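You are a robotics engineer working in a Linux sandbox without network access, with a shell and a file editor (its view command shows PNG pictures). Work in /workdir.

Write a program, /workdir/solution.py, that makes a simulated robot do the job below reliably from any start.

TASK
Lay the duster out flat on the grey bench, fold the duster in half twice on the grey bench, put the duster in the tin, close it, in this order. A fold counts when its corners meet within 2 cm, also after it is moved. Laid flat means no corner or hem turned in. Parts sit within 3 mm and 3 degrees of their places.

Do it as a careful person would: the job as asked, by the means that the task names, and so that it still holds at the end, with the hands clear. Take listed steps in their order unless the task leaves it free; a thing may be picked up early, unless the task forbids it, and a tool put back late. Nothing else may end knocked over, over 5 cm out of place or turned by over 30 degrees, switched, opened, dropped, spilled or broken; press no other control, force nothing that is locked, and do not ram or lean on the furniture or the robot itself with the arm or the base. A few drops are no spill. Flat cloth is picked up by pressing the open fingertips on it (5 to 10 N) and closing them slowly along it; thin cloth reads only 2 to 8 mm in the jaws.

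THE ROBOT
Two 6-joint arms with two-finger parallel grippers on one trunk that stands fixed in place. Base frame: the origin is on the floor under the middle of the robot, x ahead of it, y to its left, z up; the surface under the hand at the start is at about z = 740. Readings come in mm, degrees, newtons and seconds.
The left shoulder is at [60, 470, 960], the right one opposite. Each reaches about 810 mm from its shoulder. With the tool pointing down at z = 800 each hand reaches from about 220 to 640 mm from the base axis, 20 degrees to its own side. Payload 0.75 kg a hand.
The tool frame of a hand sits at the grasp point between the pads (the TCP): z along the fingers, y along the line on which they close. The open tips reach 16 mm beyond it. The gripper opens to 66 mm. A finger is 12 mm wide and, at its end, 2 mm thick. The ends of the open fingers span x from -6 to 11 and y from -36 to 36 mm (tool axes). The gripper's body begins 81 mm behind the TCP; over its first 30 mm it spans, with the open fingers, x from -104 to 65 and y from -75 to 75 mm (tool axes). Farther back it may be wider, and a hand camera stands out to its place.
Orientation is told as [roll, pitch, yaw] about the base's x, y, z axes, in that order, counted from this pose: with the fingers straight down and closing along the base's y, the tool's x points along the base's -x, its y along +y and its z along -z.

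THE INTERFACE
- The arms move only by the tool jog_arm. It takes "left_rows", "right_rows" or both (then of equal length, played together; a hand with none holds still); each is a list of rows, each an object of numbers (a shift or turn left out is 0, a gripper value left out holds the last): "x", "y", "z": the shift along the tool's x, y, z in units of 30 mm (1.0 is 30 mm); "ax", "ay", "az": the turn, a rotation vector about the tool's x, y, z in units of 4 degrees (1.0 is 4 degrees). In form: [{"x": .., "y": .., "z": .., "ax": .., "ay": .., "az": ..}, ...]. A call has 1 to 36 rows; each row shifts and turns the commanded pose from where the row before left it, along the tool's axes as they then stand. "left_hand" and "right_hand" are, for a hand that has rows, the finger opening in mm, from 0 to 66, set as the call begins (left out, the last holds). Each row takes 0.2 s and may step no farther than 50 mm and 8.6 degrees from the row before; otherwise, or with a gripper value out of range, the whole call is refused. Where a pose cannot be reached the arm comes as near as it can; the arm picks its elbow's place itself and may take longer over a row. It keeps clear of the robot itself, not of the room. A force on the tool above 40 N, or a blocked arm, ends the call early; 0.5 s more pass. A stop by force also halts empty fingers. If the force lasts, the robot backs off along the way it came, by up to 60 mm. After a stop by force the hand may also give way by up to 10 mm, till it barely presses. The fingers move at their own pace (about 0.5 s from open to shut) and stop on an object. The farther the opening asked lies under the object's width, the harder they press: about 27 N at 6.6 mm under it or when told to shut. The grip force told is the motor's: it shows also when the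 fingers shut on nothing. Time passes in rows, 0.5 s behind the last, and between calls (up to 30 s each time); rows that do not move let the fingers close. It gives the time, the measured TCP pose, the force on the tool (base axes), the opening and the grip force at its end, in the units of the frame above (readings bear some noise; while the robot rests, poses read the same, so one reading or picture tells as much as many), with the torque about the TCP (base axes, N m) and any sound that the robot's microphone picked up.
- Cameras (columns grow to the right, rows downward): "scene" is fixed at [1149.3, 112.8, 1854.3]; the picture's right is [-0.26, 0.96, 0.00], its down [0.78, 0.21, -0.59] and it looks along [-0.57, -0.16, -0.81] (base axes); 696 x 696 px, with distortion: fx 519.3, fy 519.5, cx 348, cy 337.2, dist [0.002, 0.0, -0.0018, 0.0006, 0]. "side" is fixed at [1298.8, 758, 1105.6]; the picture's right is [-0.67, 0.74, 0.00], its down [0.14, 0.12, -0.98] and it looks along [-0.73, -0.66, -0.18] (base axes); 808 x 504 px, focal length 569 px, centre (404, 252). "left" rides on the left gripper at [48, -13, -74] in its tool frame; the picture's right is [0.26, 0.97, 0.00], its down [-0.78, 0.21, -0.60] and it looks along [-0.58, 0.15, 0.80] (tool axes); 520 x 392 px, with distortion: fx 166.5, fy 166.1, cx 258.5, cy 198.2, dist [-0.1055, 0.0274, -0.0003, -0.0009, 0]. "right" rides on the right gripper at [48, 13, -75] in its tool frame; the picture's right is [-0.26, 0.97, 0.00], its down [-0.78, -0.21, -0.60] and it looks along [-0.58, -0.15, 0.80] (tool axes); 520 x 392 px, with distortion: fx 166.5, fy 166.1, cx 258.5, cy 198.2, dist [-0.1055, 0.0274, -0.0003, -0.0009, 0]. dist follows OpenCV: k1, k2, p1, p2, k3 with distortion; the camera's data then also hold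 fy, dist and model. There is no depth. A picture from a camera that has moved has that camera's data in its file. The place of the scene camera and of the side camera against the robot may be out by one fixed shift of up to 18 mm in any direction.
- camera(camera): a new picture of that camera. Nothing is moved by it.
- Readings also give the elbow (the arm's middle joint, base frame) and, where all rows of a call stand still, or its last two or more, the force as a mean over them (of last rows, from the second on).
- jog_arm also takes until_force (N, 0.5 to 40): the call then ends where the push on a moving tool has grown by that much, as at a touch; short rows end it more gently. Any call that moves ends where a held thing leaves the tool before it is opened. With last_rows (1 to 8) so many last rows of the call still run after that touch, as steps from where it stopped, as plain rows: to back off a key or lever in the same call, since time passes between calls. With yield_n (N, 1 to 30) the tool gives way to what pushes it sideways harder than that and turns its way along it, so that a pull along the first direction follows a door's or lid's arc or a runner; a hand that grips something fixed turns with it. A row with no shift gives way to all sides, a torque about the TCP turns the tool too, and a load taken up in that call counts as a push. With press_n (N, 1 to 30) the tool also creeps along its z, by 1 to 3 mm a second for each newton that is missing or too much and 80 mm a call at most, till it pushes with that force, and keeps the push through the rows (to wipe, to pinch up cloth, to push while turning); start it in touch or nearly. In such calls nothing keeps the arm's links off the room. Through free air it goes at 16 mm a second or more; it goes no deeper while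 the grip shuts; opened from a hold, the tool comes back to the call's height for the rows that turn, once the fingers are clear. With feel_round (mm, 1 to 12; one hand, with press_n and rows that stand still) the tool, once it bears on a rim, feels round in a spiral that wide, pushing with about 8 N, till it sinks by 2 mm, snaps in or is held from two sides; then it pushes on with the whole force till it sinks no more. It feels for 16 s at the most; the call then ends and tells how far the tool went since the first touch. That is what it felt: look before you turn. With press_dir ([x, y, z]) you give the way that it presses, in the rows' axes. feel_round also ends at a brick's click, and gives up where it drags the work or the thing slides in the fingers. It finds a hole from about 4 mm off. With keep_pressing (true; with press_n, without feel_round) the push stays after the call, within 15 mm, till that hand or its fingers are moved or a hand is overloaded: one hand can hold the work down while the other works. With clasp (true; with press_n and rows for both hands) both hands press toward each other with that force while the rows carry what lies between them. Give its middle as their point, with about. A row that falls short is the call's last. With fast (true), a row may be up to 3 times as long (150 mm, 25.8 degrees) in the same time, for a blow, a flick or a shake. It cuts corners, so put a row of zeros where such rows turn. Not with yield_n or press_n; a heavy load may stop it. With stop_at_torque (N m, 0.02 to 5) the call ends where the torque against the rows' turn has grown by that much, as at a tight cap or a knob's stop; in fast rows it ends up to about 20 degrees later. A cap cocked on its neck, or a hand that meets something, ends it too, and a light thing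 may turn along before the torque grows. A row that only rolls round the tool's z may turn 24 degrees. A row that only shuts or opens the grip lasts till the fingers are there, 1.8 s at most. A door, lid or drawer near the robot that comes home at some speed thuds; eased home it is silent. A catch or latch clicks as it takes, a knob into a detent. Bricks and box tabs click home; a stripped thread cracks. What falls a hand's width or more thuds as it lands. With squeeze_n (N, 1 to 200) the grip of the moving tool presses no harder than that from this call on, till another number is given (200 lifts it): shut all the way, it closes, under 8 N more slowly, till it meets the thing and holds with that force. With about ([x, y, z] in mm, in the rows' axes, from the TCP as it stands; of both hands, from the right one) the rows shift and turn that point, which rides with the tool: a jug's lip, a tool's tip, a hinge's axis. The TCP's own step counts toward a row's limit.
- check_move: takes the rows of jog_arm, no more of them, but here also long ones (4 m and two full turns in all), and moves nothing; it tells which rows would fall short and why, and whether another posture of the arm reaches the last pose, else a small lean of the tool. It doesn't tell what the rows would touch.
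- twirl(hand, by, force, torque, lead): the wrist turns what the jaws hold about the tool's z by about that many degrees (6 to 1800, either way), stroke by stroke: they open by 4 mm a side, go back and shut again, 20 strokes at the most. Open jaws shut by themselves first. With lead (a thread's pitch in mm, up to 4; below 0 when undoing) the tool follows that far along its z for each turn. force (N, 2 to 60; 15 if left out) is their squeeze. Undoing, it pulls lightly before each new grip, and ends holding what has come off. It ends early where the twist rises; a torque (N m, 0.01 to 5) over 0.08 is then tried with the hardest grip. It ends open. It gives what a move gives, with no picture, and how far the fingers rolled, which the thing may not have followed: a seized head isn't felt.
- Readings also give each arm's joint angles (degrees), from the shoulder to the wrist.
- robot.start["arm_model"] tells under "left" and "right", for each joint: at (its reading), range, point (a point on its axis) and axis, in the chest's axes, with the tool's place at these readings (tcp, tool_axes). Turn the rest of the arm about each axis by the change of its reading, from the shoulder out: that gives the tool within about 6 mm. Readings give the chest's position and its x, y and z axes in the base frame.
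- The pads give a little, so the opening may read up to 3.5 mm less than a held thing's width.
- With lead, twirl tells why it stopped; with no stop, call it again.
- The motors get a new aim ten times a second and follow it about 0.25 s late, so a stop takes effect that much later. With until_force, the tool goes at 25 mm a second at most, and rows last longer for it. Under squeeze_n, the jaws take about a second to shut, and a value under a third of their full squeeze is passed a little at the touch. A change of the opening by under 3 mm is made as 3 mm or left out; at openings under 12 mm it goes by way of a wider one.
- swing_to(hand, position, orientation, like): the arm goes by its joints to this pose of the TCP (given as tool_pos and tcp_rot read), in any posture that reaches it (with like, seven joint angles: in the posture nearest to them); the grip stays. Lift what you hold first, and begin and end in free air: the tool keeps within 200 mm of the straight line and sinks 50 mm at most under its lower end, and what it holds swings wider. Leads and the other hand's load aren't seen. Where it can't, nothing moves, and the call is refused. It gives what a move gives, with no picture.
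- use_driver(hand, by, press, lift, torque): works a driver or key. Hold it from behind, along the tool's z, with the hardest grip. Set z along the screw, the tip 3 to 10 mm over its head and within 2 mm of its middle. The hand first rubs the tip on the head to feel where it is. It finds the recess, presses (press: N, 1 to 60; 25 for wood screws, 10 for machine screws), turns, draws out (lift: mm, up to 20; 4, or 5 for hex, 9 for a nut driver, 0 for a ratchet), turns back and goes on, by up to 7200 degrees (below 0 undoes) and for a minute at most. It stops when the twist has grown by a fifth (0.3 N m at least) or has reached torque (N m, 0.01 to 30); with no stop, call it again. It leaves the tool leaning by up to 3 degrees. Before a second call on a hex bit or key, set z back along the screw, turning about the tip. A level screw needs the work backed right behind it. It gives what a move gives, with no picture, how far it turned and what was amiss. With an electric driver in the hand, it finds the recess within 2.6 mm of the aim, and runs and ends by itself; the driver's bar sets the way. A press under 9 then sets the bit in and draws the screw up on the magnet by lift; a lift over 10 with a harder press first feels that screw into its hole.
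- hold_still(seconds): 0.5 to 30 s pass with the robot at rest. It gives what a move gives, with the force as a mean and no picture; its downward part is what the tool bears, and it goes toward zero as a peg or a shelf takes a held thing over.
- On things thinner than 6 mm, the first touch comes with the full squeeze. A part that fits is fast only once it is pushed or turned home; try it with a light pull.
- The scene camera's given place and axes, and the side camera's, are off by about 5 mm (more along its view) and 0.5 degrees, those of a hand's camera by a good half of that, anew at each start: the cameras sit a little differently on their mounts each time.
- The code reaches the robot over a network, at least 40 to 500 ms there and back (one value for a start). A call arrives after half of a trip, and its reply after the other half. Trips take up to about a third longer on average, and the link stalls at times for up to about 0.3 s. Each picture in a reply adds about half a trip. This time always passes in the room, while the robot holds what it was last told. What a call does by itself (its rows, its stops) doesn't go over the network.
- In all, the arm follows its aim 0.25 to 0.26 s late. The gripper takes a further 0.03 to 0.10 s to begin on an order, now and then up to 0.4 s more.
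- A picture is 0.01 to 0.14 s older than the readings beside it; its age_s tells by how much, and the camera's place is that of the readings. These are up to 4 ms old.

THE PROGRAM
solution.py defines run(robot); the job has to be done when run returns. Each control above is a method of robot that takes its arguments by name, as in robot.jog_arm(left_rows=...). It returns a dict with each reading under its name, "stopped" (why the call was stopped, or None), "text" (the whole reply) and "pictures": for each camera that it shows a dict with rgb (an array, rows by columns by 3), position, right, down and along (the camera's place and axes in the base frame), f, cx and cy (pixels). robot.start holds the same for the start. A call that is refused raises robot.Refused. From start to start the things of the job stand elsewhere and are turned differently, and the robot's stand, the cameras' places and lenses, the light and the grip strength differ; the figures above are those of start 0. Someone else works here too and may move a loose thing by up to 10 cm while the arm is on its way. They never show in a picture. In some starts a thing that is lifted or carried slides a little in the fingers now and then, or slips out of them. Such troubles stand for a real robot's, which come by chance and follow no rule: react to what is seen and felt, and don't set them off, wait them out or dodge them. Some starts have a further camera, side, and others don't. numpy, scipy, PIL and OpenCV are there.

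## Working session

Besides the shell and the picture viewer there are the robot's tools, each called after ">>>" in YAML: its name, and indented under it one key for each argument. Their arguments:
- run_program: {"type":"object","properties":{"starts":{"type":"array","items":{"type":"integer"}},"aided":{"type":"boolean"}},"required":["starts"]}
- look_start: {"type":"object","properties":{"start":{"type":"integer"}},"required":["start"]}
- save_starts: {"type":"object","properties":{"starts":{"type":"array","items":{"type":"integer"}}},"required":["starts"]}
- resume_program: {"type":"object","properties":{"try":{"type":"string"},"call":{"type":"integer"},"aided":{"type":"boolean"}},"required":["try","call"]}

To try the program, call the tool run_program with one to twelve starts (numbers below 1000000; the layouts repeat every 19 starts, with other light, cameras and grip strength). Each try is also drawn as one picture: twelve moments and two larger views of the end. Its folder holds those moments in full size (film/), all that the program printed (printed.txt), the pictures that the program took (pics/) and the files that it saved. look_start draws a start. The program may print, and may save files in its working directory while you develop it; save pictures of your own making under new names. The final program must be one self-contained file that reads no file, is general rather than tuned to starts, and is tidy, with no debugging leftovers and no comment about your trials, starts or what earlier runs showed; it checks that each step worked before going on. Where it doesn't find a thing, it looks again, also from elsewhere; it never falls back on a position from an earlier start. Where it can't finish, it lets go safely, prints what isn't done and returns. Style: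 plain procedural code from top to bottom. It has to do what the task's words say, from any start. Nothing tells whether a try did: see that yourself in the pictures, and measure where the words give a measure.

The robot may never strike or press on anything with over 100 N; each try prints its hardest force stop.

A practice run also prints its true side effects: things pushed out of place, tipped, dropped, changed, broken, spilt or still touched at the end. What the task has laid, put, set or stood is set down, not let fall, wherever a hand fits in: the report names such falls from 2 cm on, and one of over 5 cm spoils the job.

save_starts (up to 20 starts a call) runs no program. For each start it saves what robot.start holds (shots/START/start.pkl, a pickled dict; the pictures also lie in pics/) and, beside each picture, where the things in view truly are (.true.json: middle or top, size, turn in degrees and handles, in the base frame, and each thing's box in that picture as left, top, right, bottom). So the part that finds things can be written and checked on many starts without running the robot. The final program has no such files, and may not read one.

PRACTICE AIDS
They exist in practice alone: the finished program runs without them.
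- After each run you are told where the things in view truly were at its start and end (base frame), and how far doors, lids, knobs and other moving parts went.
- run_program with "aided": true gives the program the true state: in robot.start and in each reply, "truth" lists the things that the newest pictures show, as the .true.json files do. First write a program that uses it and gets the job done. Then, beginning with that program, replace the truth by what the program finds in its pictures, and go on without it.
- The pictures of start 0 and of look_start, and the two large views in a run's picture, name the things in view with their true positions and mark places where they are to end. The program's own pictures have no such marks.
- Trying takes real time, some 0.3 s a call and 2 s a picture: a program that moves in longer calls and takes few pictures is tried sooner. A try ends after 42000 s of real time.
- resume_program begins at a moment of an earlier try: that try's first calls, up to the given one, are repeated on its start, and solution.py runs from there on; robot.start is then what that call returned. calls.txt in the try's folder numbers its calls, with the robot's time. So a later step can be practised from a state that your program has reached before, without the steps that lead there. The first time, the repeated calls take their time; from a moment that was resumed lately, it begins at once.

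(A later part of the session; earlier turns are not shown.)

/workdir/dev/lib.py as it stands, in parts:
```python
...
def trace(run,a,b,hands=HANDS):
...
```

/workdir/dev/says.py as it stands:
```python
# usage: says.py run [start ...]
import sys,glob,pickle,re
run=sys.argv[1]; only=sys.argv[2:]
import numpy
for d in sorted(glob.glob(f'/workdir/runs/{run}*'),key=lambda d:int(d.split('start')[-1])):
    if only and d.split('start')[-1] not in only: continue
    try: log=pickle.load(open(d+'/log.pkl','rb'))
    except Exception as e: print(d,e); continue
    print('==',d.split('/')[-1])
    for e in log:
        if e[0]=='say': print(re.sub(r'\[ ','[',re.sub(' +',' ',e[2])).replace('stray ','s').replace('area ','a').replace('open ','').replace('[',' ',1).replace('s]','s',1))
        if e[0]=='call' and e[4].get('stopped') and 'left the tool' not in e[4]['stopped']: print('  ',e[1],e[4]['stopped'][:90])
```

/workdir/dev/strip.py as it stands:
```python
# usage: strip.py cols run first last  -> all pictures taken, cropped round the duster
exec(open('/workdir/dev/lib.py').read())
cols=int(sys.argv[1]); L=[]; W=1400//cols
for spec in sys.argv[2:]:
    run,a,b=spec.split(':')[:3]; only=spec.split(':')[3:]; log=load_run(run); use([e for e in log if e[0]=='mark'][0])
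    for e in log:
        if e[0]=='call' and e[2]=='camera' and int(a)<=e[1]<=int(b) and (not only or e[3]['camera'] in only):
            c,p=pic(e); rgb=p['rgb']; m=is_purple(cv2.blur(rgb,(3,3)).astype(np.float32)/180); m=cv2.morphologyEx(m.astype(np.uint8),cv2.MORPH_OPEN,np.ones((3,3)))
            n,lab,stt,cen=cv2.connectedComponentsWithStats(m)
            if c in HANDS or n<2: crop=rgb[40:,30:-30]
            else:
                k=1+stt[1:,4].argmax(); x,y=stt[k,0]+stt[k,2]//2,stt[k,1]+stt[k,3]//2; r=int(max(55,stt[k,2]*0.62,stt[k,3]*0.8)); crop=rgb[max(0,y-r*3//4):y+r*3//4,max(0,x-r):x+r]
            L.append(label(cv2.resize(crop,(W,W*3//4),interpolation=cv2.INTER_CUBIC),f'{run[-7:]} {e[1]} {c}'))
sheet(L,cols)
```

View /workdir/pics/m.png

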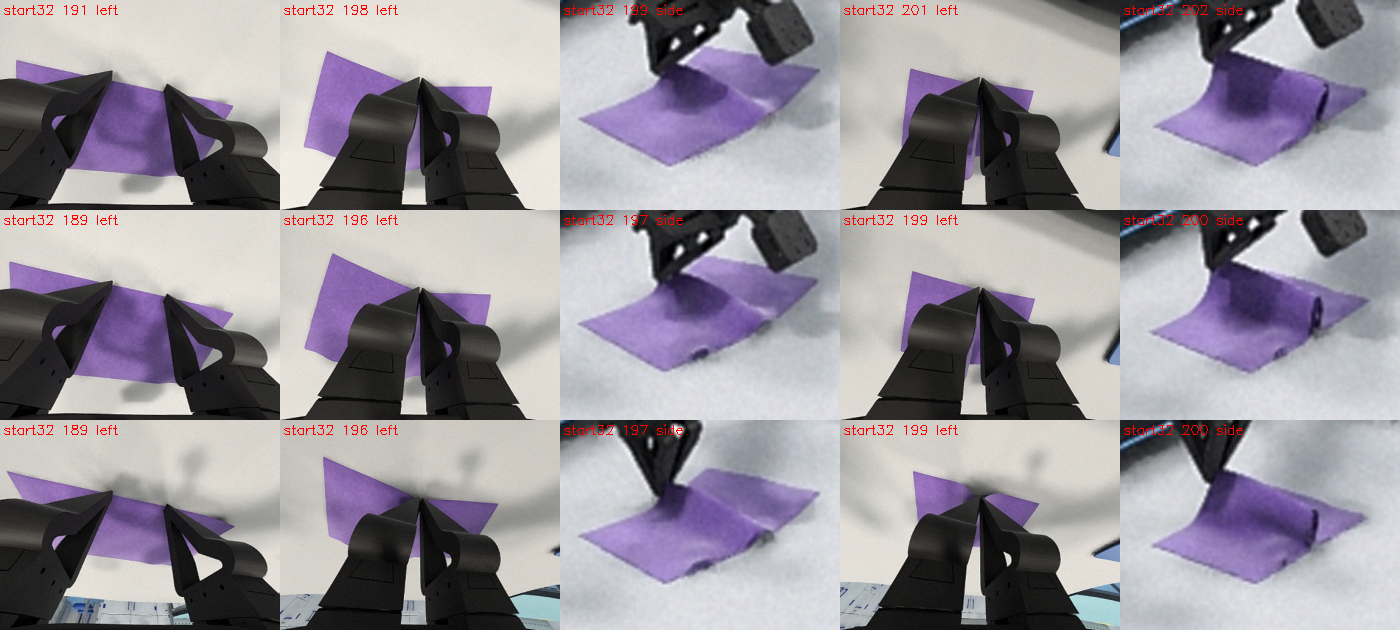

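```bash
cd /workdir; python3 - <<'E'
exec(open('/workdir/dev/lib.py').read())
trace('051_start44',536,547,['left']); trace('051_start47',296,307,['left'])
E
python3 dev/strip.py 5 051_start44:535:552 051_start47:295:312
```

```text
536 cam left [[414, 133, 741], [427, -30, 745], [428, -32, 746], [413, 133, 746]]
537 889s l [292.3 199.4  85.3] yaw10 z[-4.3 26.7] F0 g4.2  
538 891s l [300.9 152.5  37.8] yaw10 z[-5.6 35. ] F1 g4.2  
539 cam side [[332, 259, 744], [317, 237, 740], [347, 237, 741], [332, 257, 749]]
540 cam scene [[332, 259, 744], [317, 237, 740], [347, 237, 741], [332, 257, 749]]
541 894s l [300.  135.4   9.8] yaw10 z[-6.6 36.1] F2 g4.2  
542 cam side [[327, 248, 759], [317, 236, 740], [344, 236, 741], [327, 245, 762]]
543 896s l [295.7 148.8  19.4] yaw10 z[-6.4 36.5] F-2 g44.2  
544 899s l [307.9 104.1  89.5] yaw10 z[-4.8 26.7] F-1 g44.2  
545 902s l [298.4 335.  260.3] yaw-29 z[ 0.2 -0.6] F1 g44.2  
546 cam scene [[328, 249, 759], [317, 236, 740], [344, 237, 741], [328, 245, 762]]
547 906s l [313.3 183.9 161.8] yaw9 z[-0.   0.2] F-1 g65.9  
296 cam left [[424, 128, 742], [429, -37, 743], [430, -37, 741], [425, 128, 741]]
297 440s l [291.5 201.6  84.9] yaw10 z[-4.3 27.4] F1 g4.2  
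298 442s l [298.5 154.   37. ] yaw10 z[-5.8 35.6] F1 g4.2  
299 cam side [[351, 252, 743], [332, 220, 740], [352, 253, 741], [349, 255, 741]]
300 cam scene [[351, 252, 743], [332, 220, 740], [352, 253, 741], [349, 255, 741]]
301 445s l [301.  135.3  10.4] yaw10 z[-6.3 36.2] F3 g4.2  
302 cam side [[350, 239, 744], [335, 212, 740], [353, 241, 742], [349, 242, 742]]
303 447s l [296.9 147.   18.6] yaw10 z[-6.3 36.3] F-2 g44.1  
304 449s l [305.  104.3  88.2] yaw10 z[-4.9 26.5] F-1 g44.1  
305 452s l [301.8 332.5 263.6] yaw-30 z[-0.  -0.6] F1 g44.1  
306 cam scene [[350, 240, 744], [335, 213, 740], [352, 242, 742], [349, 243, 742]]
307 456s l [317.4 173.6 160.3] yaw9 z[-0.1  0.3] F-0 g66.1  
```

View /workdir/pics/m.png

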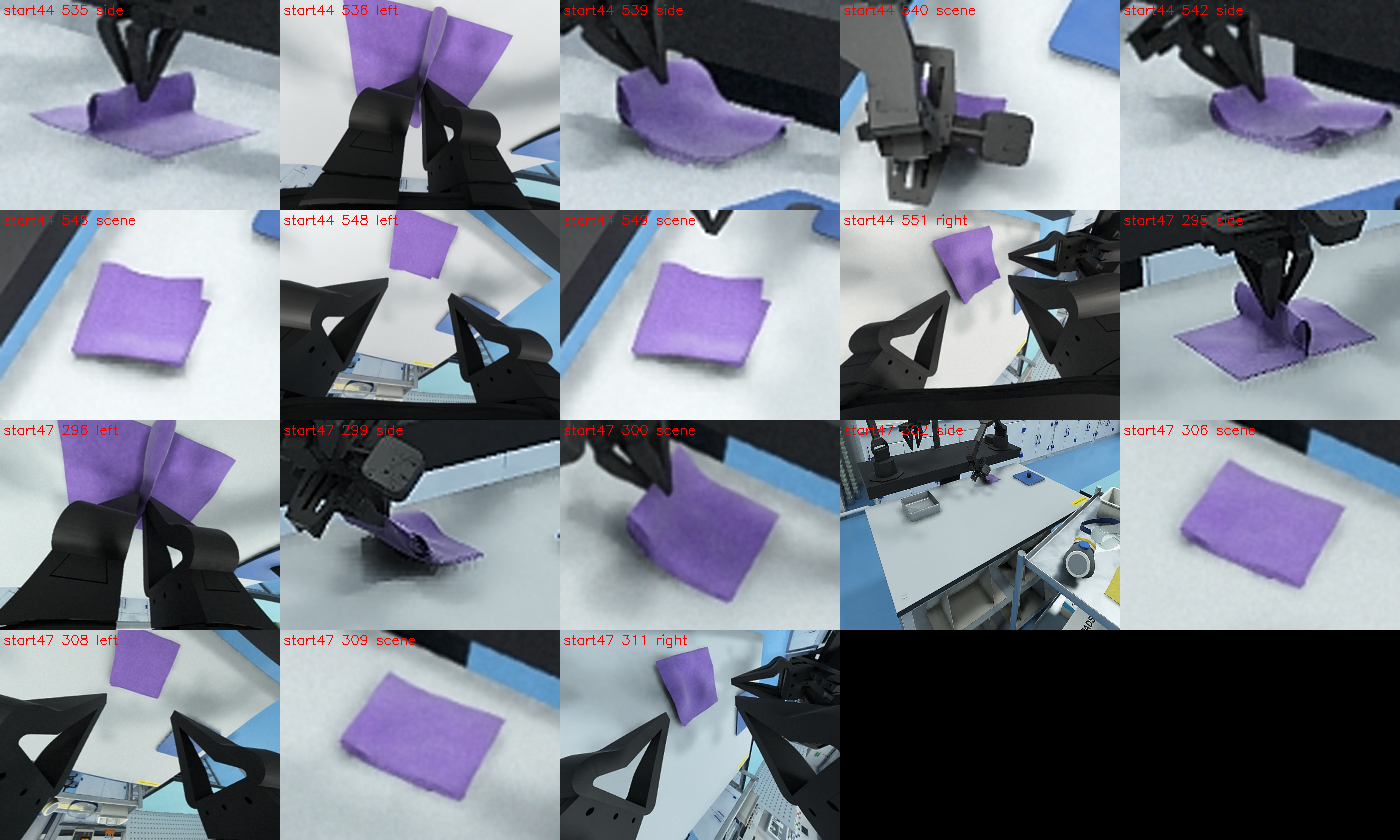

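```bash
cd /workdir; ls; ls runs | tail -5; wc -l src/*.py; cat src/g_fold.py
```

```text
dev
pics
runs
shots
solution.py
src
start0
051_start53
051_start54
052_start32
053_start32
bad
  269 src/a_geometry.py
  209 src/b_things.py
  192 src/c_motion.py
  169 src/d_cloth.py
  190 src/e_grips.py
  275 src/f_flatten.py
  304 src/g_fold.py
  148 src/h_lid.py
   41 src/i_main.py
 1797 total


# ---------------------------------------------------------------- folding

HALF = DUSTER / 2
FIRST_LAY = ((-135, 135, 0.4), (-135, 114, 0.5), (-55, 82, 0.8), (-22, 44, 1.0), (0, 11, 1.0))
SECOND_LAY = ((-175, 135, 0.4), (-175, 118, 0.5), (-78, 88, 0.7), (-48, 66, 0.85), (-20, 32, 1.0), (0, 11, 1.0))
LEAVE = ((-14, 23, 1.0), (30, 27, 1.0), (32, 90, 0.7))          # advance, height and share of the hand's tilt
FOLD_TILT, CREASE_TILT, PACKET_TILT, SCOOP_TILT = 30.0, 25.0, 40.0, 58.0
ASIDE = 0.0
RIDGE = ((-12, 42), (-30, 52), (-40, 26), (64, 16), (22, 18))   # advance and height, from the pinch on the crease
DEPTHS = (2.0, 1.0, 2.5, 1.5)           # how far within the crease it is pinched, attempt by attempt


def lay_poses(pose, way, tilt, steps):
    """The poses with which a hand lays a hanging fold down toward the heading way; pose is upright, where it ends."""
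    return [tilted((above(pose[0][:2] + advance * toward(way), height), pose[1]), way, share * tilt)
            for advance, height, share in steps]


def lay_down(paths, quick):
    """Carries the folded edge through the paths' poses and leaves it by the last three. Tells whether it was held all the way."""
    trail_down({hand: path[:-3] for hand, path in paths.items()}, quick)
    held = all(map(holds, paths))
    glance("side", quiet=True)
    move({hand: path[-3] for hand, path in paths.items()}, 7.0, {hand: 44.0 for hand in paths})
    move({hand: path[-2:] for hand, path in paths.items()}, 12.0)
    return held


def first_fold_path(pose, start, end):
    """From a pinch on the duster's middle line: up, round to where the lay begins, down and away."""
    turning = [shifted(carried(pose, start, start + share * (end - [-135.0, 0.0, 0.0] - start)), height * UP)
               for share, height in ((0.0, 55.0), (0.2, 115.0), (0.6, 135.0))]
    turning[2] = tilted(turning[2], end[2], 0.3 * FOLD_TILT)
    return turning + lay_poses(carried(pose, start, end), end[2], FOLD_TILT, FIRST_LAY + LEAVE)


def first_fold_holds(box):
    """Poses for both hands at the ends of the duster's middle line, with where the line is and where it is to go."""
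    start = np.r_[box[:2], box[2] + 180.0]
    for y in (40.0, 10.0, -20.0):
        end, choices = np.array([352.0, free_middle(y), 180.0]), {}
        for hand in HANDS:
            place = box[:2] + SIDE[hand] * (HALF - 11) * toward(box[2] + 90)
            poses = [(cost, (above(place, 0.0), grip_axes(yaw, lean))) for cost, yaw, lean in pinch_choices(hand, place, box[2])]
            choices[hand] = [(cost, pose) for cost, pose in poses
                             if all(has_room(hand, step) for step in first_fold_path(pose, start, end))]
        pairs = [(a + b, left, right) for a, left in choices["left"] for b, right in choices["right"] if hand_gap(left, right) > 16]
        if pairs:
            return dict(zip(HANDS, min(pairs, key=lambda pair: pair[0])[1:])), start, end
    return None


def see_strip():
    """The rectangle of the duster folded once, or None where it does not lie so."""
    strip, stray = box_round(see_duster()[0])
    return strip if is_sized(strip, HALF + 5, DUSTER - 8, 16.0) and stray < 28.0 else None


def fold_once(box):
    """Lifts the flat duster by its middle line, so that it hangs double, and lays it down. Gives the strip or None."""
    poses, start, end = first_fold_holds(box)
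    move({hand: shifted(poses[hand], 110 * UP) for hand in HANDS}, 40.0, {hand: OPEN for hand in HANDS})
    for hand in HANDS:
        found = see_box(look(hand), box)
        if found is None:
            return None
        poses[hand] = carried(poses[hand], box, found)
    mark("fold1")
    if not pinch(poses, 9.0, 1, 6.0):
        let_go(HANDS)
        return None
    mark("pinched")
    glance("side")
    held = lay_down({hand: [within_reach(hand, pose) for pose in first_fold_path(poses[hand], start, end)] for hand in HANDS}, 2)
    return see_strip() if held else None


def under_edge(xy, height, into, tilt, yaw):
    """The pose of the open hand, tilted to point toward the heading into, whose lower fingertip is at xy."""
    axes = tilted((None, grip_axes(yaw)), into + 180.0, tilt)[1]
    return above(xy, height) + (OPEN / 2 + 1) * axes[:, 1] * np.sign(axes[2, 1]), axes


def packet_place():
    """Where the left hand can lay the second fold so that the right can take it up: (x, y, heading from fold to hems)."""
    nearest = max(300.0, bench_limits()[0][0] + 72)
    for dx, y, into in itertools.product((0.0, -20.0, 20.0), (135.0, 150.0, 115.0, 175.0), (100.0, 90.0, 110.0, 80.0)):
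        place = np.array([nearest + dx, y])
        laying = lay_poses((above(place, 0.0), grip_axes(into - 90)), into + 180, PACKET_TILT, SECOND_LAY + LEAVE)
        taking = [under_edge(place + depth * toward(into), 0.0, into, SCOOP_TILT, into - 90) for depth in (-65.0, 20.0)]
        if all(has_room("left", pose) for pose in laying) and all(has_room("right", pose) for pose in taking):
            return np.r_[place, into]
    raise Trouble("there is no room for the second fold")


def outline_at_hand(view, height):
    """The duster's outline, where nothing hides it, as seen from the hand's fingertips: (ahead, to the left)."""
    middle, ahead = (view.tcp + view.tool @ TIP)[:2], unit(-view.tool[:2, 0])
    outline, light = footprint(view, middle - 160, middle + 160, height)
    return np.zeros((0, 2)) if outline is None else (outline[light > 0.45] - middle) @ np.array([ahead, across(ahead)]).T


def halves_match(view):
    """Whether the strip's two ends lie like mirror images on either side of the jaws, drawn in by a tall ridge."""
    local = outline_at_hand(view, 3.0)
    ends = [local[(abs(local[:, 0] + 18) < 28) & (side * local[:, 1] > 45)] for side in (1, -1)]
    if min(map(len, ends)) < 25:
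        return False
    left, right = (np.polyval(np.polyfit(*end.T, 1), [-50.0, 50.0]) for end in ends)
    note("uneven", left + right, left - right)
    return abs(left + right).max() < 16 and np.mean(left - right) < 182


def depth_on_crease(view):
    """How far within the crease the fingertips stand, or None where it does not show."""
    local = outline_at_hand(view, 1.5)
    edge = local[(abs(local[:, 0]) < 16) & (abs(local[:, 1]) < 50), 0]
    return -float(np.median(edge)) if len(edge) > 20 else None


def pinch_crease(strip, depth):
    """Pinches the strip lightly in the middle of its crease. Both layers move together only if the fingertips straddle
    its very edge; they land from within, in case it stands up. Gives the pose of the pinch, or None."""
    hand = "left"
    move({hand: (above(strip[:2] - 30 * toward(strip[2]), 120.0), grip_axes(strip[2]))}, 40.0, {hand: OPEN})
    strip = see_box(look(hand), strip)
    if strip is None or not is_sized(strip, HALF - 5, DUSTER - 8, 14.0):
        return None
    mark("ridge")
    inward = np.r_[toward(strip[2]), 0.0]
    pose = above(strip, 0.0) - (strip[3] / 2 - depth) * inward, grip_axes(strip[2])
    aim = tilted(shifted(pose, 2.0 * UP + ASIDE * np.r_[across(inward[:2]), 0]), strip[2], CREASE_TILT)
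    for _ in range(4):
        touch_down({hand: aim}, 8.0, {hand: SPAN}, 5.0, {hand: 0.3 * inward + UP})
        level([hand], 8.0)
        still([hand], 3, **pressing([hand], 4.0))
        found = depth_on_crease(look(hand))
        note("depth", found)
        if found is None or abs(found - depth) < 2.0:
            break
        aim = shifted(aim, 0.8 * (depth - found) * inward)
        move({hand: raised(hand, 25.0)}, 15.0)
    else:
        return None
    gather([hand], 4.0, HOLDS)
    shot("bitten")
    note("pinch", [S.arm[hand].gap, S.arm[hand].squeeze])
    return pose if holds(hand) else None


def grip_ridge(strip, depth):
    """Lifts and draws the strip by its crease till a ridge stands right across its middle. The jaws then slide along
    the ridge, so that it cannot topple, crease its far end and shut on its middle. Tells whether they hold it evenly."""
    hand, pose = "left", pinch_crease(strip, depth)
    if pose is None:
        return False
    inward = unit(-pose[1][:2, 0])
    path = [shifted(pose, np.r_[advance * inward, height]) for advance, height in RIDGE]
    move({hand: [(place, aim_of(hand)[1]) for place, _ in path[:-2]]}, 10.0)
    shot("drawn")
    for station, hold in zip(path[-2:], (0.0, GENTLE)):
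        still([hand], 2, {hand: 36.0})
        move({hand: station}, 12.0)
        settle({hand: station})
        shot("slid")
        still([hand], 3, {hand: hold})
        shot("nipped")
    note("gripped", S.arm[hand].gap, *tell_corners(), S.arm[hand].squeeze)
    return holds(hand) and halves_match(look(hand))


def straighten_strip():
    """Draws the two ends of the crease apart. Gives the strip or None."""
    tips = tips_of(see_duster()[0])
    ends = tips[np.argsort(tips[:, 0])[:2]] + [7.0, 0.0]
    middle = np.array([max(ends[:, 0].mean(), 325.0), ends[:, 1].mean()])
    goals = middle + np.outer([1.0, -1.0], (HALF + 3) * unit(ends[0] - ends[1]))
    return see_strip() if pull_apart(ends, goals, 18.0, 0.2) else None


def look_down(hand, xy, yaw):
    """A picture from the hand's camera, taken from straight over xy."""
    pose = within_reach(hand, (above(xy + 22 * toward(yaw), 160.0), grip_axes(yaw)))
    move({hand: [raised(hand, max(0.0, BENCH_Z + 100 - aim_of(hand)[0][2])), pose]}, 35.0, {hand: OPEN})
    return look(hand)


def is_packet(outline):
    """Whether the outline, seen from above, is that of the duster folded twice: a full square of half its side."""
    sides = cv2.minAreaRect(outline.astype(np.float32))[1]
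    note("packet", np.array(sides), f"{area_of(outline) / np.prod(sides):.2f}")
    return 116 < min(sides) and max(sides) < 134 and area_of(outline) > 0.91 * np.prod(sides)


def see_packet(into):
    """The rectangle of the duster folded twice, or None where it does not lie so."""
    middle = see_duster()[0].mean(0)
    outline = footprint(look_down("left", middle, into - 90), middle - 200, middle + 200, 3.0)[0]
    return box_round(outline, into)[0] if outline is not None and is_packet(outline) else None


def fold_again(strip):
    """Takes the strip by a ridge across its middle and lays it down doubled. Gives the packet or None."""
    hand, end = "left", packet_place()
    for attempt, depth in enumerate(DEPTHS):
        strip = straighten_strip() if attempt else strip
        if strip is None:
            break
        if grip_ridge(strip, depth):
            mark("fold2")
            path = lay_poses((above(end, 0.0), grip_axes(end[2] - 90)), end[2] + 180, PACKET_TILT, SECOND_LAY + LEAVE)
            return see_packet(end[2]) if lay_down({hand: [raised(hand, 120.0)] + path}, 0) else None
        let_go([hand])
    return None


# ---------------------------------------------------------------- into the tin

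OVER_RIM = ((-50, 160, 0.3), (-140, 155, 0.5), (-140, 128, 0.7), (-90, 112, 0.8), (-45, 75, 1.0), (-15, 45, 1.0),
            (0, 28, 1.0), (0, 30, 1.0), (22, 48, 1.0), (25, 110, 0.8))
TIN_TILT = 35.0


def pin_pose(packet):
    """A pose in which the left hand's fingertips hold the packet down and leave room for the right hand."""
    into = packet[2]
    scoop = under_edge(packet[:2] - (packet[3] / 2 - 30) * toward(into), 0.0, into, SCOOP_TILT, into - 90)
    for tilt, way, yaw in itertools.product((18.0, 10.0, 0.0), (0.0, -40.0, -70.0), (-90.0, -120.0, -60.0)):
        pose = tilted((above(packet[:2] + 30 * toward(into), 0.0), grip_axes(into + yaw)), into + way, tilt)
        if hand_gap(pose, scoop) > 0 and all(has_room("left", shifted(pose, rise * UP)) for rise in (-10.0, 70.0)):
            return pose
    raise OutOfReach("the left hand cannot pin the packet")


def take_packet(packet):
    """The left hand pins the packet while the right slides a finger under its folded edge and shuts.
    Tells whether the right hand holds it."""
    into, inward, pin = packet[2], toward(packet[2]), pin_pose(packet)
    edge = packet[:2] - packet[3] / 2 * inward
    move({"left": shifted(pin, 70 * UP), "right": within_reach("right", under_edge(edge - 40 * inward, 70.0, into, 45.0, into - 90))},
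         40.0, {"left": 0.0, "right": OPEN})
    packet = see_box(look("right"), packet)
    if packet is None:
        return False
    edge = packet[:2] - packet[3] / 2 * toward(packet[2])
    touch_down({"left": pin}, 4.0)
    still(["left"], 2, keep_pressing=True, **pressing(["left"], 4.0))
    touch_down({"right": under_edge(edge - 15 * inward, 0.0, packet[2], SCOOP_TILT, packet[2] - 90)}, 2.0)
    move({"right": shifted(aim_of("right"), np.r_[45 * inward, 0.0])}, 5.0, touching=True, **pressing(["right"], 2.0))
    still(["right"], 3, {"right": 0.0})
    note("taken", S.arm["right"].gap, *tell_corners("side"))
    move({"left": [raised("left", 70.0), parked("left")]}, 30.0, {"left": 0.0})
    if not holds("right"):
        still(["right"], 3, {"right": OPEN})
        move({"right": shifted(aim_of("right"), np.r_[-45 * inward, 25.0])}, 10.0)
        return False
    lifted = tilted((above(edge - 30 * inward, 140.0), grip_axes(into - 90)), into + 180, 35.0)
    move({"right": within_reach("right", lifted)}, 14.0)
    return holds("right")


def tin_path():
    """The right hand's poses for trailing the packet over the tin's rim and leaving it inside."""
    tin = S.things["tin"]
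    for into in sorted(tin[2] + 90.0 * np.arange(4), key=lambda into: abs(wrap(into - 105.0))):
        path = lay_poses((above(tin[:2] - 22 * toward(into), 0.0), grip_axes(into - 90)), into + 180, TIN_TILT, OVER_RIM)
        if all(has_room("right", pose, ()) for pose in path):
            return path
    raise Trouble("the right hand cannot reach into the tin")


def lies_in_tin():
    """Looks into the tin from above. Tells whether the packet, which the walls mirror dimly, lies on its floor, still square."""
    view = look_down("right", S.things["tin"][:2], heading(-aim_of("right")[1][:, 0]))
    S.things["tin"] = tin = fit_thing("tin", S.things["tin"], view, loose=True)[0]
    outline = footprint(view, tin[:2] - 200, tin[:2] + 200, TIN_FLOOR + 4, dimmest=0.62)[0]
    if outline is None:
        return False
    witness(outline)
    return is_packet(outline) and outside_square(tin, TIN_INSIDE + 5, outline).max() == 0


def put_in_tin(packet):
    """Carries the folded duster into the tin. Tells whether it lies there as it should."""
    locate("tin")
    for _ in range(3):
        if take_packet(packet):
            break
        packet = see_packet(packet[2])
        if packet is None:
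            return False
    else:
        return False
    mark("carry")
    for _ in range(4):
        move({"right": tin_path()[0]}, 18.0)
        if see_closely("right", "tin") is not None:
            break
        move({"right": parked("right")}, 18.0)
        locate("tin")
    mark("over")
    return holds("right") and lay_down({"right": tin_path()[1:]}, 0) and lies_in_tin()
```

```bash
cd /workdir; cat src/e_grips.py; cat src/i_main.py
```

```text
# ---------------------------------------------------------------- room for the hands, and pinching cloth

HAND_BALLS = np.array([(0, 0, -50, 36), (0, 45, -112, 36), (0, -45, -112, 36), (-76, 0, -125, 36), (-36, 0, -115, 32),
                       (40, 0, -95, 26), (0, 0, -165, 45), (0, 0, -215, 45)], float)   # tool axes from the tips, radius
DECK_X, DECK_Z = 186.0, 836.0           # the front and the top of the robot's own deck
SPAN = 56.0                             # the opening at which cloth is pinched
HOLDS = 1.2                             # the least opening that tells of cloth in the jaws
GENTLE = 2.2                            # the opening that holds four layers lightly and two not at all


def balls(pose):
    return pose[0] + HAND_BALLS[:, :3] @ pose[1].T


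def hand_gap(a, b):
    """The room between two hands at these poses."""
    radii = HAND_BALLS[:, 3]
    return float((np.linalg.norm(balls(a)[:, None] - balls(b)[None], axis=2) - radii[:, None] - radii[None]).min())


def outside_square(thing, half, points):
    """How far points lie outside a square, seen from above."""
    offsets = np.asarray(points, float)[..., :2] - thing[:2]
    over = np.abs(np.stack([offsets @ toward(thing[2]), offsets @ toward(thing[2] + 90)], -1)) - half
    return np.linalg.norm(np.maximum(over, 0), axis=-1)


def has_room(hand, pose, things=("lid", "tin")):
    """Whether the arm reaches the pose with the hand clear of the deck, the bench and the things."""
    centres, radii = balls(pose), HAND_BALLS[:, 3]
    room = [np.hypot(np.maximum(centres[:, 0] - DECK_X, 0), np.maximum(centres[:, 2] - DECK_Z, 0)) - radii,
            (centres[:, 2] - BENCH_Z - 10 - radii)[1:]]
    tips = pose[0] + np.outer([-33.0, 0.0, 33.0], pose[1][:, 1])
    centres, radii = np.vstack([centres, tips]), np.r_[radii, 6.0, 6.0, 6.0]
    for name, half, top in (("tin", TIN_HALF, TIN_HEIGHT), ("lid", LID_HALF, LID_TOP), ("lid", 15.0, 35.0)):
        if name in things:
            over = np.maximum(centres[:, 2] - BENCH_Z - top, 0)
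            room.append(np.hypot(outside_square(S.things[name], half, centres), over) - radii - 6)
    return min(map(min, room)) > 0 and joints_for(hand, pose, 6.0) is not None


def yaw_for(hand, yaw):
    """The same yaw, counted so that the wrist can turn between any two of them."""
    return wrap(yaw + 45 * SIDE[hand]) - 45 * SIDE[hand]


def pinch_choices(hand, xy, closing):
    """The ways in which a hand can pinch at xy, its fingers closing along that heading: (cost, yaw, lean)."""
    choices = []
    for yaw in (yaw_for(hand, closing + 90), yaw_for(hand, closing - 90)):
        for lean in (0.0, 12.0, -12.0, 24.0, -24.0, 34.0):
            pose = above(xy, 0.0), grip_axes(yaw, lean)
            if has_room(hand, pose) and has_room(hand, shifted(pose, 110 * UP)):
                choices.append((abs(lean) / 40 + abs(yaw + 45 * SIDE[hand]) / 200, yaw, lean))
    return choices


def pressing(hands, force):
    """The options that make hands press straight down."""
    way = unit(np.mean([aim_of(hand)[1].T @ -UP for hand in hands], 0))
    return dict(press_n=force, press_dir=[float(v) for v in way])


def touch_down(poses, force, grips=None, within=8.0, ways_up=None):
    """Sets the fingertips down at these poses and presses. The soft joints let them land a little too far from the
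    shoulder, which is allowed for; where they still land beside, they are set down once more."""
    aims = {hand: shifted(pose, -3.0 * unit((pose[0] - S.arm[hand].points[1]) * [1, 1, 0])) for hand, pose in poses.items()}
    up = ways_up or {hand: UP for hand in poses}
    for last in (False, True):
        low = {hand: shifted(aim, 9 * up[hand]) for hand, aim in aims.items()}
        move({hand: [shifted(aim, 35 * up[hand]), low[hand]] for hand, aim in aims.items()}, 20.0, grips)
        settle(low, 2.0, 2)
        move({hand: shifted(aim, 2 * up[hand]) for hand, aim in aims.items()}, 3.0, touching=True)
        still(aims, 6, **pressing(aims, force))
        misses = {hand: (pose_of(hand)[0] - poses[hand][0]) * [1, 1, 0] for hand in aims}
        note("landed", *misses.values(), quiet=True)
        aims = {hand: shifted(aims[hand], -0.7 * miss) for hand, miss in misses.items() if norm(miss) > within}
        if last or not aims or any(joints_for(hand, aim, 0.5) is None for hand, aim in aims.items()):
            return
        move({hand: raised(hand, 25.0) for hand in aims}, 15.0)


def level(hands, force):
    """Rolls the pressing hands, by small steps, till both fingertips bear alike, as the torque tells."""
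    for _ in range(6):
        uneven = {hand: float(S.arm[hand].moment @ aim_of(hand)[1][:, 0]) for hand in hands}
        note("level", *[f"{m:.2f}" for m in uneven.values()], quiet=True)
        rows = {hand: [{"ax": float(np.clip(0.5 * moment, -0.2, 0.2))}, {}] for hand, moment in uneven.items() if abs(moment) > 0.13}
        if not rows:
            return
        take(S.robot.jog_arm(**{hand + "_rows": rows[hand] for hand in rows}, **pressing(rows, force)))


def holds(hand):
    return HOLDS < S.arm[hand].gap < 15 and S.arm[hand].squeeze > 2.0


def gather(hands, force, hold):
    """Closes the pressing fingertips slowly along the cloth, to the opening hold, and lifts them a little."""
    for gap in (45.0, 34.0, 24.0, 15.0, 7.0):
        still(hands, 1, {hand: gap for hand in hands}, **pressing(hands, force))
    move({hand: [shifted(aim_of(hand), rise * UP) for rise in (0.3, 0.6, 16.0)] for hand in hands}, 6.0, {hand: hold for hand in hands})


def pinch(poses, force=8.0, tries=2, within=8.0):
    """Presses the open fingertips on the cloth and closes them along it. Tells whether all hands hold some."""
    empty = dict(poses)
    for _ in range(tries):
        touch_down(empty, force, {hand: SPAN for hand in empty}, within)
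        level(empty, force)
        gather(empty, force, 0.0)
        note("pinch", [S.arm[hand].gap for hand in empty], quiet=all(map(holds, empty)))
        empty = {hand: pose for hand, pose in poses.items() if not holds(hand)}
        if not empty:
            return True
    return False


def let_go(hands):
    """Opens the fingers and draws them up off the cloth."""
    still(hands, 2, {hand: OPEN for hand in hands})
    move({hand: [raised(hand, 45.0), raised(hand, 100.0)] for hand in hands}, 20.0)


def set_down(hands):
    """Lowers what the hands hold to the bench, lets go and draws them up."""
    holding = [hand for hand in hands if holds(hand) and aim_of(hand)[0][2] > BENCH_Z + 20]
    if holding:
        move({hand: within_reach(hand, (above(aim_of(hand)[0], 12.0), aim_of(hand)[1])) for hand in holding}, 16.0)
    let_go(hands)


def see_corner(view, corner):
    """The corner as a hand's own camera shows it, or None where it is not there."""
    outline, light = footprint(view, corner.place - 130, corner.place + 130)
    if outline is None:
        return None
    near = [other for other in find_corners(outline, light, view.place)
            if norm(other.place - corner.place) < 25 and light[other.index] > 0.45]
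    if near:
        return min(near, key=lambda other: norm(other.place - corner.place) - 3 * other.merit).place
    nearest = outline[np.linalg.norm(outline - corner.place, axis=1).argmin()]
    return nearest if norm(nearest - corner.place) < 60 else None


def hanging_path(hand, places, yaw, middle):
    """Poses near that yaw, all turned alike, for carrying cloth through the places with the hand on its own side of y = middle."""
    inward = math.copysign(1.0, -SIDE[hand] * toward(yaw)[1])
    ways = [(lean + 1.5 * abs(swing) + 2 * abs(roll), swing, lean, roll) for lean in (0.0, 10.0, 20.0, 30.0, 40.0)
            for swing in (0.0, 18.0, -18.0, 36.0, -36.0) for roll in (0.0, 15.0)]
    for _, swing, lean, roll in sorted(ways):
        poses = [(place, turn([0, -roll, 0]) @ grip_axes(yaw + swing, inward * lean)) for place in places]
        aside = SIDE[hand] * (balls(poses[0])[:, 1] - middle) - HAND_BALLS[:, 3]
        if aside.min() > 3 and all(has_room(hand, pose, ()) for pose in poses):
            return poses
    return None


def hanging_paths(points, y, apart, yaws):
    """For both hands, so far apart along y, the poses at the points (x, height); or None."""
    paths = {hand: hanging_path(hand, [above((x, y + SIDE[hand] * apart / 2), height) for x, height in points], yaws[hand], y)
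             for hand in HANDS}
    return None if None in paths.values() else paths


def stretch(most):
    """Draws the hands apart till the cloth between them is just taut. Gives how far apart they are."""
    pulls = []
    while all(map(holds, HANDS)) and aim_of("left")[0][1] - aim_of("right")[0][1] < most:
        goals = {hand: shifted(aim_of(hand), [0.0, SIDE[hand] * 4.0, 0.0]) for hand in HANDS}
        if move(goals, 2.0, touching=True):
            break
        pulls.append((S.arm["right"].force[1] - S.arm["left"].force[1]) / 2)
        if pulls[-1] > (min(pulls[:-1]) + 2.5 if pulls[:-1] else 8.5):
            break
    apart = pose_of("left")[0][1] - pose_of("right")[0][1] - 6.0
    note("taut", apart)
    return apart


def trail_down(paths, quick):
    """Carries hanging cloth along the paths, down to the bench. The hands pass so many poses before the last
    quickly and from rest, so that the lower hem lands pointing back and is not tucked under."""
    move({hand: path[:-1 - quick] + [path[-2 - quick]] * min(quick, 3) for hand, path in paths.items()}, 16.0)
    note("lay", quick, *tell_heights(), quiet=True)
    if quick:
        move({hand: path[-1 - quick:-1] for hand, path in paths.items()}, 140.0, fast=True)
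    move({hand: path[-1] for hand, path in paths.items()}, 9.0)


# ---------------------------------------------------------------- the job

def pack_duster():
    """Lays the duster flat, folds it twice and puts it in the tin; begins again where a step has gone wrong."""
    while S.reply["time"] < PATIENCE:
        park()
        locate("tin")
        locate("lid")
        clear_lid()
        square = lay_flat()
        mark("flat")
        try:
            strip = fold_once(square)
            mark("strip")
            packet = None if strip is None else fold_again(strip)
            mark("packet")
            if packet is not None and put_in_tin(packet):
                return
        except OutOfReach as reason:
            note(reason)
        set_down(HANDS)
    raise Trouble("the duster is not folded and in the tin")


def run(robot):
    begin(robot)
    left_to_do = "lay the duster flat, fold it twice, put it in the tin, close the tin"
    try:
        if not calibrate():
            park()
            calibrate()
        mark("cal")
        pack_duster()
        left_to_do = "close the tin"
        close_tin()
        park()
    except (Trouble, robot.Refused) as reason:
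        print(f"Stopped: {reason}. Not done: {left_to_do}.")
        set_down(HANDS)
```

```bash
cd /workdir; cat dev/hooks.py; cat dev/full.py; python3 dev/says.py 051 44 47 | tail -80
```

```text
# ================================================================ development hooks
import pickle, copy, traceback, base64, zlib, time as _time
np.set_printoptions(precision=1, suppress=True, linewidth=250)
LOG = []
class Spy:
    def __init__(self, robot):
        self.robot, self.start, self.Refused = robot, robot.start, robot.Refused
        self.n = CALL0
        self.truth = {t['name']: t for t in robot.start.get('truth') or []}
    def __getattr__(self, name):
        def call(**kw):
            if getattr(S, 'reply', {}).get('time', 0) > LIMIT: raise SystemError('time limit')
            r = getattr(self.robot, name)(**kw); self.n += 1
            self.truth.update({t['name']: t for t in r.get('truth') or []})
            e = {k: v for k, v in r.items() if k not in ('pictures',)}
            e['pictures'] = {c: {k: v for k, v in p.items() if k != 'rgb'} for c, p in (r.get('pictures') or {}).items()}
            LOG.append(('call', self.n, name, kw, e))
            return r
        return call
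CALL0 = 0
VERBOSE = True
LIMIT = 1e9
def state():
    return copy.deepcopy({k: v for k, v in vars(S).items() if k not in ('robot', 'reply', 'views', 'scene')})
def mark(tag):
    LOG.append(('mark', S.robot.n, tag, state(), copy.deepcopy(S.robot.truth)))
def say(*a):
    line = ' '.join([f'[{S.robot.n} {S.reply["time"]:.0f}s]'] + [f'{x:.1f}' if isinstance(x, float) else str(x) for x in a]); LOG.append(('say', S.robot.n, line))
    if VERBOSE: print(line)
def true_corners():
    return np.array(S.robot.truth['duster']['own_corners'])
def dev_run(robot, body):
    t0 = _time.time(); spy = Spy(robot)
    try:
        body(spy)
    except Exception:
        print(traceback.format_exc()[-500:] if 'time limit' not in traceback.format_exc()[-40:] else 'time limit')
    finally:
        try: mark('end')
        except Exception: pass
        pickle.dump(LOG, open('log.pkl', 'wb')); print('wall', round(_time.time() - t0))
def restore(robot, blob):
    vars(S).update(pickle.loads(zlib.decompress(base64.b64decode(blob)))); S.robot = robot; S.reply = robot.start
def gauge():
    T = S.robot.truth; d = lambda n, k: np.r_[S.things[n][:2] - T[k]['centre'][:2], wrap(S.things[n][2] - T[k]['yaw'], 90)]
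    return d('lid', 'blue lid'), d('tin', 'tin')
def note(*a, quiet=False):
    LOG.append(('note', S.robot.n, tuple(str(x) if isinstance(x, Exception) else x for x in a)))
    if not quiet: say(*a)
def glance(*cams):
    for c in cams:
        try: S.robot.camera(camera=c)
        except S.robot.Refused: pass
def layout(robot):
    T = {t['name']: t for t in robot.start['truth']}
    return int(np.linalg.norm(np.array(TINS) - T['tin']['centre'][:2], axis=1).argmin())
TINS = [[499, -421], [355, -218], [409, -307], [430, -221], [465, -358], [511, -316], [470, -388], [400, -286], [366, -282], [374, -369], [398, -328], [408, -233], [406, -460], [281, -322], [475, -399], [433, -280], [391, -371], [430, -285], [519, -394]]
def lid_on_tin():
    T = S.robot.truth; l, t = T['blue lid'], T['tin']
    return np.r_[np.array(l['centre']) - t['centre'], wrap(l['yaw'] - t['yaw'], 90), l['tilt']]
def rect_of(outline):
    (cx, cy), (w, h), a = cv2.minAreaRect(outline.astype(np.float32)); 
    while abs(a) > 45: a, w, h = a - math.copysign(90, a), h, w
    return np.array([cx, cy]), np.array([w, h]), a
def glance(*cams, quiet=False):
    for c in cams:
        try: S.robot.camera(camera=c)
        except S.robot.Refused: pass
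def spread_of():
    C = true_corners(); D = np.linalg.norm(C[:, None] - C[None], axis=2)
    return np.sort(D[np.triu_indices(4, 1)]).round().astype(int)
def tell_corners(cam=None):
    if cam: glance(cam)
    return (spread_of(),) if 'duster' in S.robot.truth else ()
def witness(outline):
    box, stray = box_round(outline); mark('see'); D = S.robot.truth.get('duster')
    say('SEE', box[3:].round().astype(int), f'stray {stray:.0f} area {cv2.contourArea(outline.astype(np.float32)) / 240**2:.2f}', *((f"| open {D['lies_open']}", spread_of(), f"top {D['top_z'] - 740:.0f}") if D else ()))
def confess(pair):
    if 'duster' in S.robot.truth:
        C = true_corners(); D = {h: np.linalg.norm(C[:, :2] - g.corner.place, axis=1) for h, g in pair[1].items()}
        say('pair', pair[0], *[f'{h[0]} c{d.argmin()}/{d.min():.0f}' for h, d in D.items()])
_gauge, _lid_on_tin = gauge, lid_on_tin
def gauge(): return _gauge() if 'tin' in S.robot.truth else (None, None)
def lid_on_tin(): return _lid_on_tin() if 'tin' in S.robot.truth else None
job = run
def tell_heights():
    glance('side', 'scene')
    return (np.sort(true_corners()[:, 2] - 740).round().astype(int),) if 'duster' in S.robot.truth else ()
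def shot(tag, hand='left'):
    glance(hand, 'side'); D = S.robot.truth.get('duster')
    note('shot', tag, pose_of(hand)[0] - [0, 0, 740], 'gap', S.arm[hand].gap, 'grip', S.arm[hand].squeeze, 'F', S.arm[hand].force[2], *((spread_of(), 'top', D['top_z'] - 740) if D else ()))
VERBOSE = False
LIMIT = 1000
def run(robot): dev_run(robot, job)
 356 598s SEE [241 242] s18 a1.01 | 1.0 [227 229 245 245 319 349] top 8
 356 598s pair 180.0 r c2/12 l c3/11
 379 636s taut 215.7
 380 636s length 160.0
 396 660s SEE [214 241] s13 a0.89 | 0.9 [209 217 245 245 323 326] top 21
 396 660s smooth 321.9 317.7
 408 681s SEE [235 243] s10 a0.98 | 0.99 [227 245 245 248 338 344] top 18
 408 681s smooth 341.5 331.5
 420 701s SEE [239 243] s4 a1.00 | 1.0 [242 243 247 247 345 348] top 6
 445 740s pinch [1.9, 0.0]
 453 751s SEE [226 244] s21 a0.93 | 0.93 [200 245 246 248 329 335] top 24
 453 751s smooth 324.8 327.0
 464 773s SEE [241 244] s4 a1.02 | 1.0 [242 245 246 248 347 347] top 5
 490 818s SEE [123 243] s11 a0.52 | 0.53 [6 8 243 245 246 248] top 17
 498 832s depth 7.2
 506 843s depth 3.0
 514 853s shot bitten [333.3 45.8 6. ] gap 2.2 grip 28.3 F -2.8 [3 5 237 238 239 240] top 28.0
 514 853s pinch [2.2, 28.3]
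 517 858s shot drawn [305. 36.7 33.7] gap 2.2 grip 28.2 F 1.7 [2 5 173 175 175 177] top 55.0
 522 864s shot slid [405. 41.5 16.8] gap 36.2 grip 0.1 F 0.7 [1 5 176 176 177 177] top 37.0
 525 867s shot nipped [405.9 41.1 17.2] gap 3.8 grip 32.7 F 1.3 [2 5 162 162 164 164] top 42.0
 532 875s shot slid [363.2 40.7 18.4] gap 35.8 grip 0.0 F -2.9 [2 5 163 163 164 164] top 39.0
 535 879s shot nipped [365.3 39.2 20.1] gap 4.2 grip 12.4 F -0.3 [2 5 164 164 166 166] top 42.0
 535 879s gripped 4.2 [2 5 164 164 166 166] 12.4
 536 879s uneven [-0.7 5.1] [162.6 161.4]
 546 902s SEE [124 121] s10 a0.26 | 0.28 [5 26 26 27 27 28] top 22
 548 906s packet [127.4 127.5] 0.95
 563 932s taken 2.6 [6 25 26 26 26 28]
 576 960s SEE [120 125] s3 a0.26 | 0.28 [7 9 11 11 11 15] top 20
 576 960s packet [126. 124.3] 0.96
 592 989s lid moved True [2.4 -3.1]
== 051_start47
 21 27s calibrated 0.98/216 1.00/647 1.00/513
 27 38s closely left lid [0. 0. 0.] 0 [0. 0. 0. 0.]
 31 45s lid moved False [33. -142.5]
 45 69s lid moved True [-0.6 -5. ]
 46 69s SEE [246 129] s64 a0.37 | 0.36 [106 108 131 147 192 254] top 42
 46 69s pair 0.0 l c0/32 r c2/49
 66 98s pinch [2.3, 1.1]
 92 133s taut 304.1
 93 133s length 100.0
 109 158s SEE [113 303] s59 a0.37 | 0.36 [52 108 157 196 218 314] top 25
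 109 158s pair 180.0 r c1/5 l c0/17
 135 197s taut 210.8
 136 197s length 164.0
 152 221s SEE [151 231] s19 a0.60 | 0.63 [156 159 232 242 264 304] top 28
 152 221s smooth 310.3 258.9
 163 239s SEE [164 264] s38 a0.66 | 0.7 [171 172 239 242 257 330] top 35
 163 239s smooth 324.9 254.9
 174 258s SEE [206 226] s17 a0.80 | 0.81 [200 218 229 241 293 334] top 21
 174 258s smooth 296.2 324.8
 185 277s SEE [200 223] s26 a0.79 | 0.8 [202 224 231 234 302 327] top 21
 185 277s smooth 296.5 320.9
 196 296s SEE [227 232] s11 a0.91 | 0.93 [231 233 239 246 318 352] top 18
 196 296s smooth 315.5 344.7
 208 315s SEE [230 235] s6 a0.95 | 0.95 [242 243 244 246 340 349] top 13
 208 315s smooth 345.5 329.2
 220 334s SEE [236 239] s5 a0.99 | 0.97 [245 245 247 248 346 351] top 6
 247 375s SEE [119 242] s4 a0.50 | 0.52 [1 2 246 246 247 247] top 5
 257 390s depth 4.2
 266 401s depth 1.0
 274 409s shot bitten [335.7 42.8 7.9] gap 1.9 grip 29.1 F -2.6 [2 3 236 236 237 237] top 30.0
 274 409s pinch [1.9, 29.1]
 277 413s shot drawn [303.9 35.6 33.8] gap 1.9 grip 29.6 F 2.5 [2 2 168 168 169 169] top 56.0
 284 420s shot slid [403.8 42.9 13.6] gap 36.1 grip 0.1 F -1.8 [2 2 168 169 169 170] top 43.0
 287 423s shot nipped [404. 42.2 14.8] gap 3.4 grip 32.8 F -0.3 [2 4 162 163 163 164] top 45.0
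 292 428s shot slid [362.6 40.8 17.9] gap 36.5 grip 0.1 F -2.1 [2 3 163 163 164 164] top 42.0
 295 431s shot nipped [362.7 42. 17.5] gap 4.2 grip 9.7 F -0.2 [1 2 165 165 165 165] top 42.0
 295 431s gripped 4.2 [1 2 165 165 165 165] 9.7
 296 431s uneven [3.7 1.4] [160.5 160.8]
 306 452s SEE [121 124] s11 a0.26 | 0.28 [3 3 4 31 33 34] top 15
 308 456s packet [123.7 124.7] 0.97
 323 479s taken 3.0 [3 4 5 32 34 35]
 336 505s SEE [120 122] s10 a0.25 | 0.28 [6 7 8 8 10 12] top 18
 336 505s packet [122.7 125.3] 0.93
 351 530s lid moved True [-0.8 -2.3]
 361 544s tin again [-0.5 1.7 -0.6] 40
 367 554s low [-0.4 -0.7 1.3]
 368 556s down [-0.4 -0.7 0.9] 28.9
 371 559s free [-1. -1. 34. 0. 0.] [-0.1 0.3 -0.6 -1. ] [-0.3 0.4 0.2 -0.5]
```

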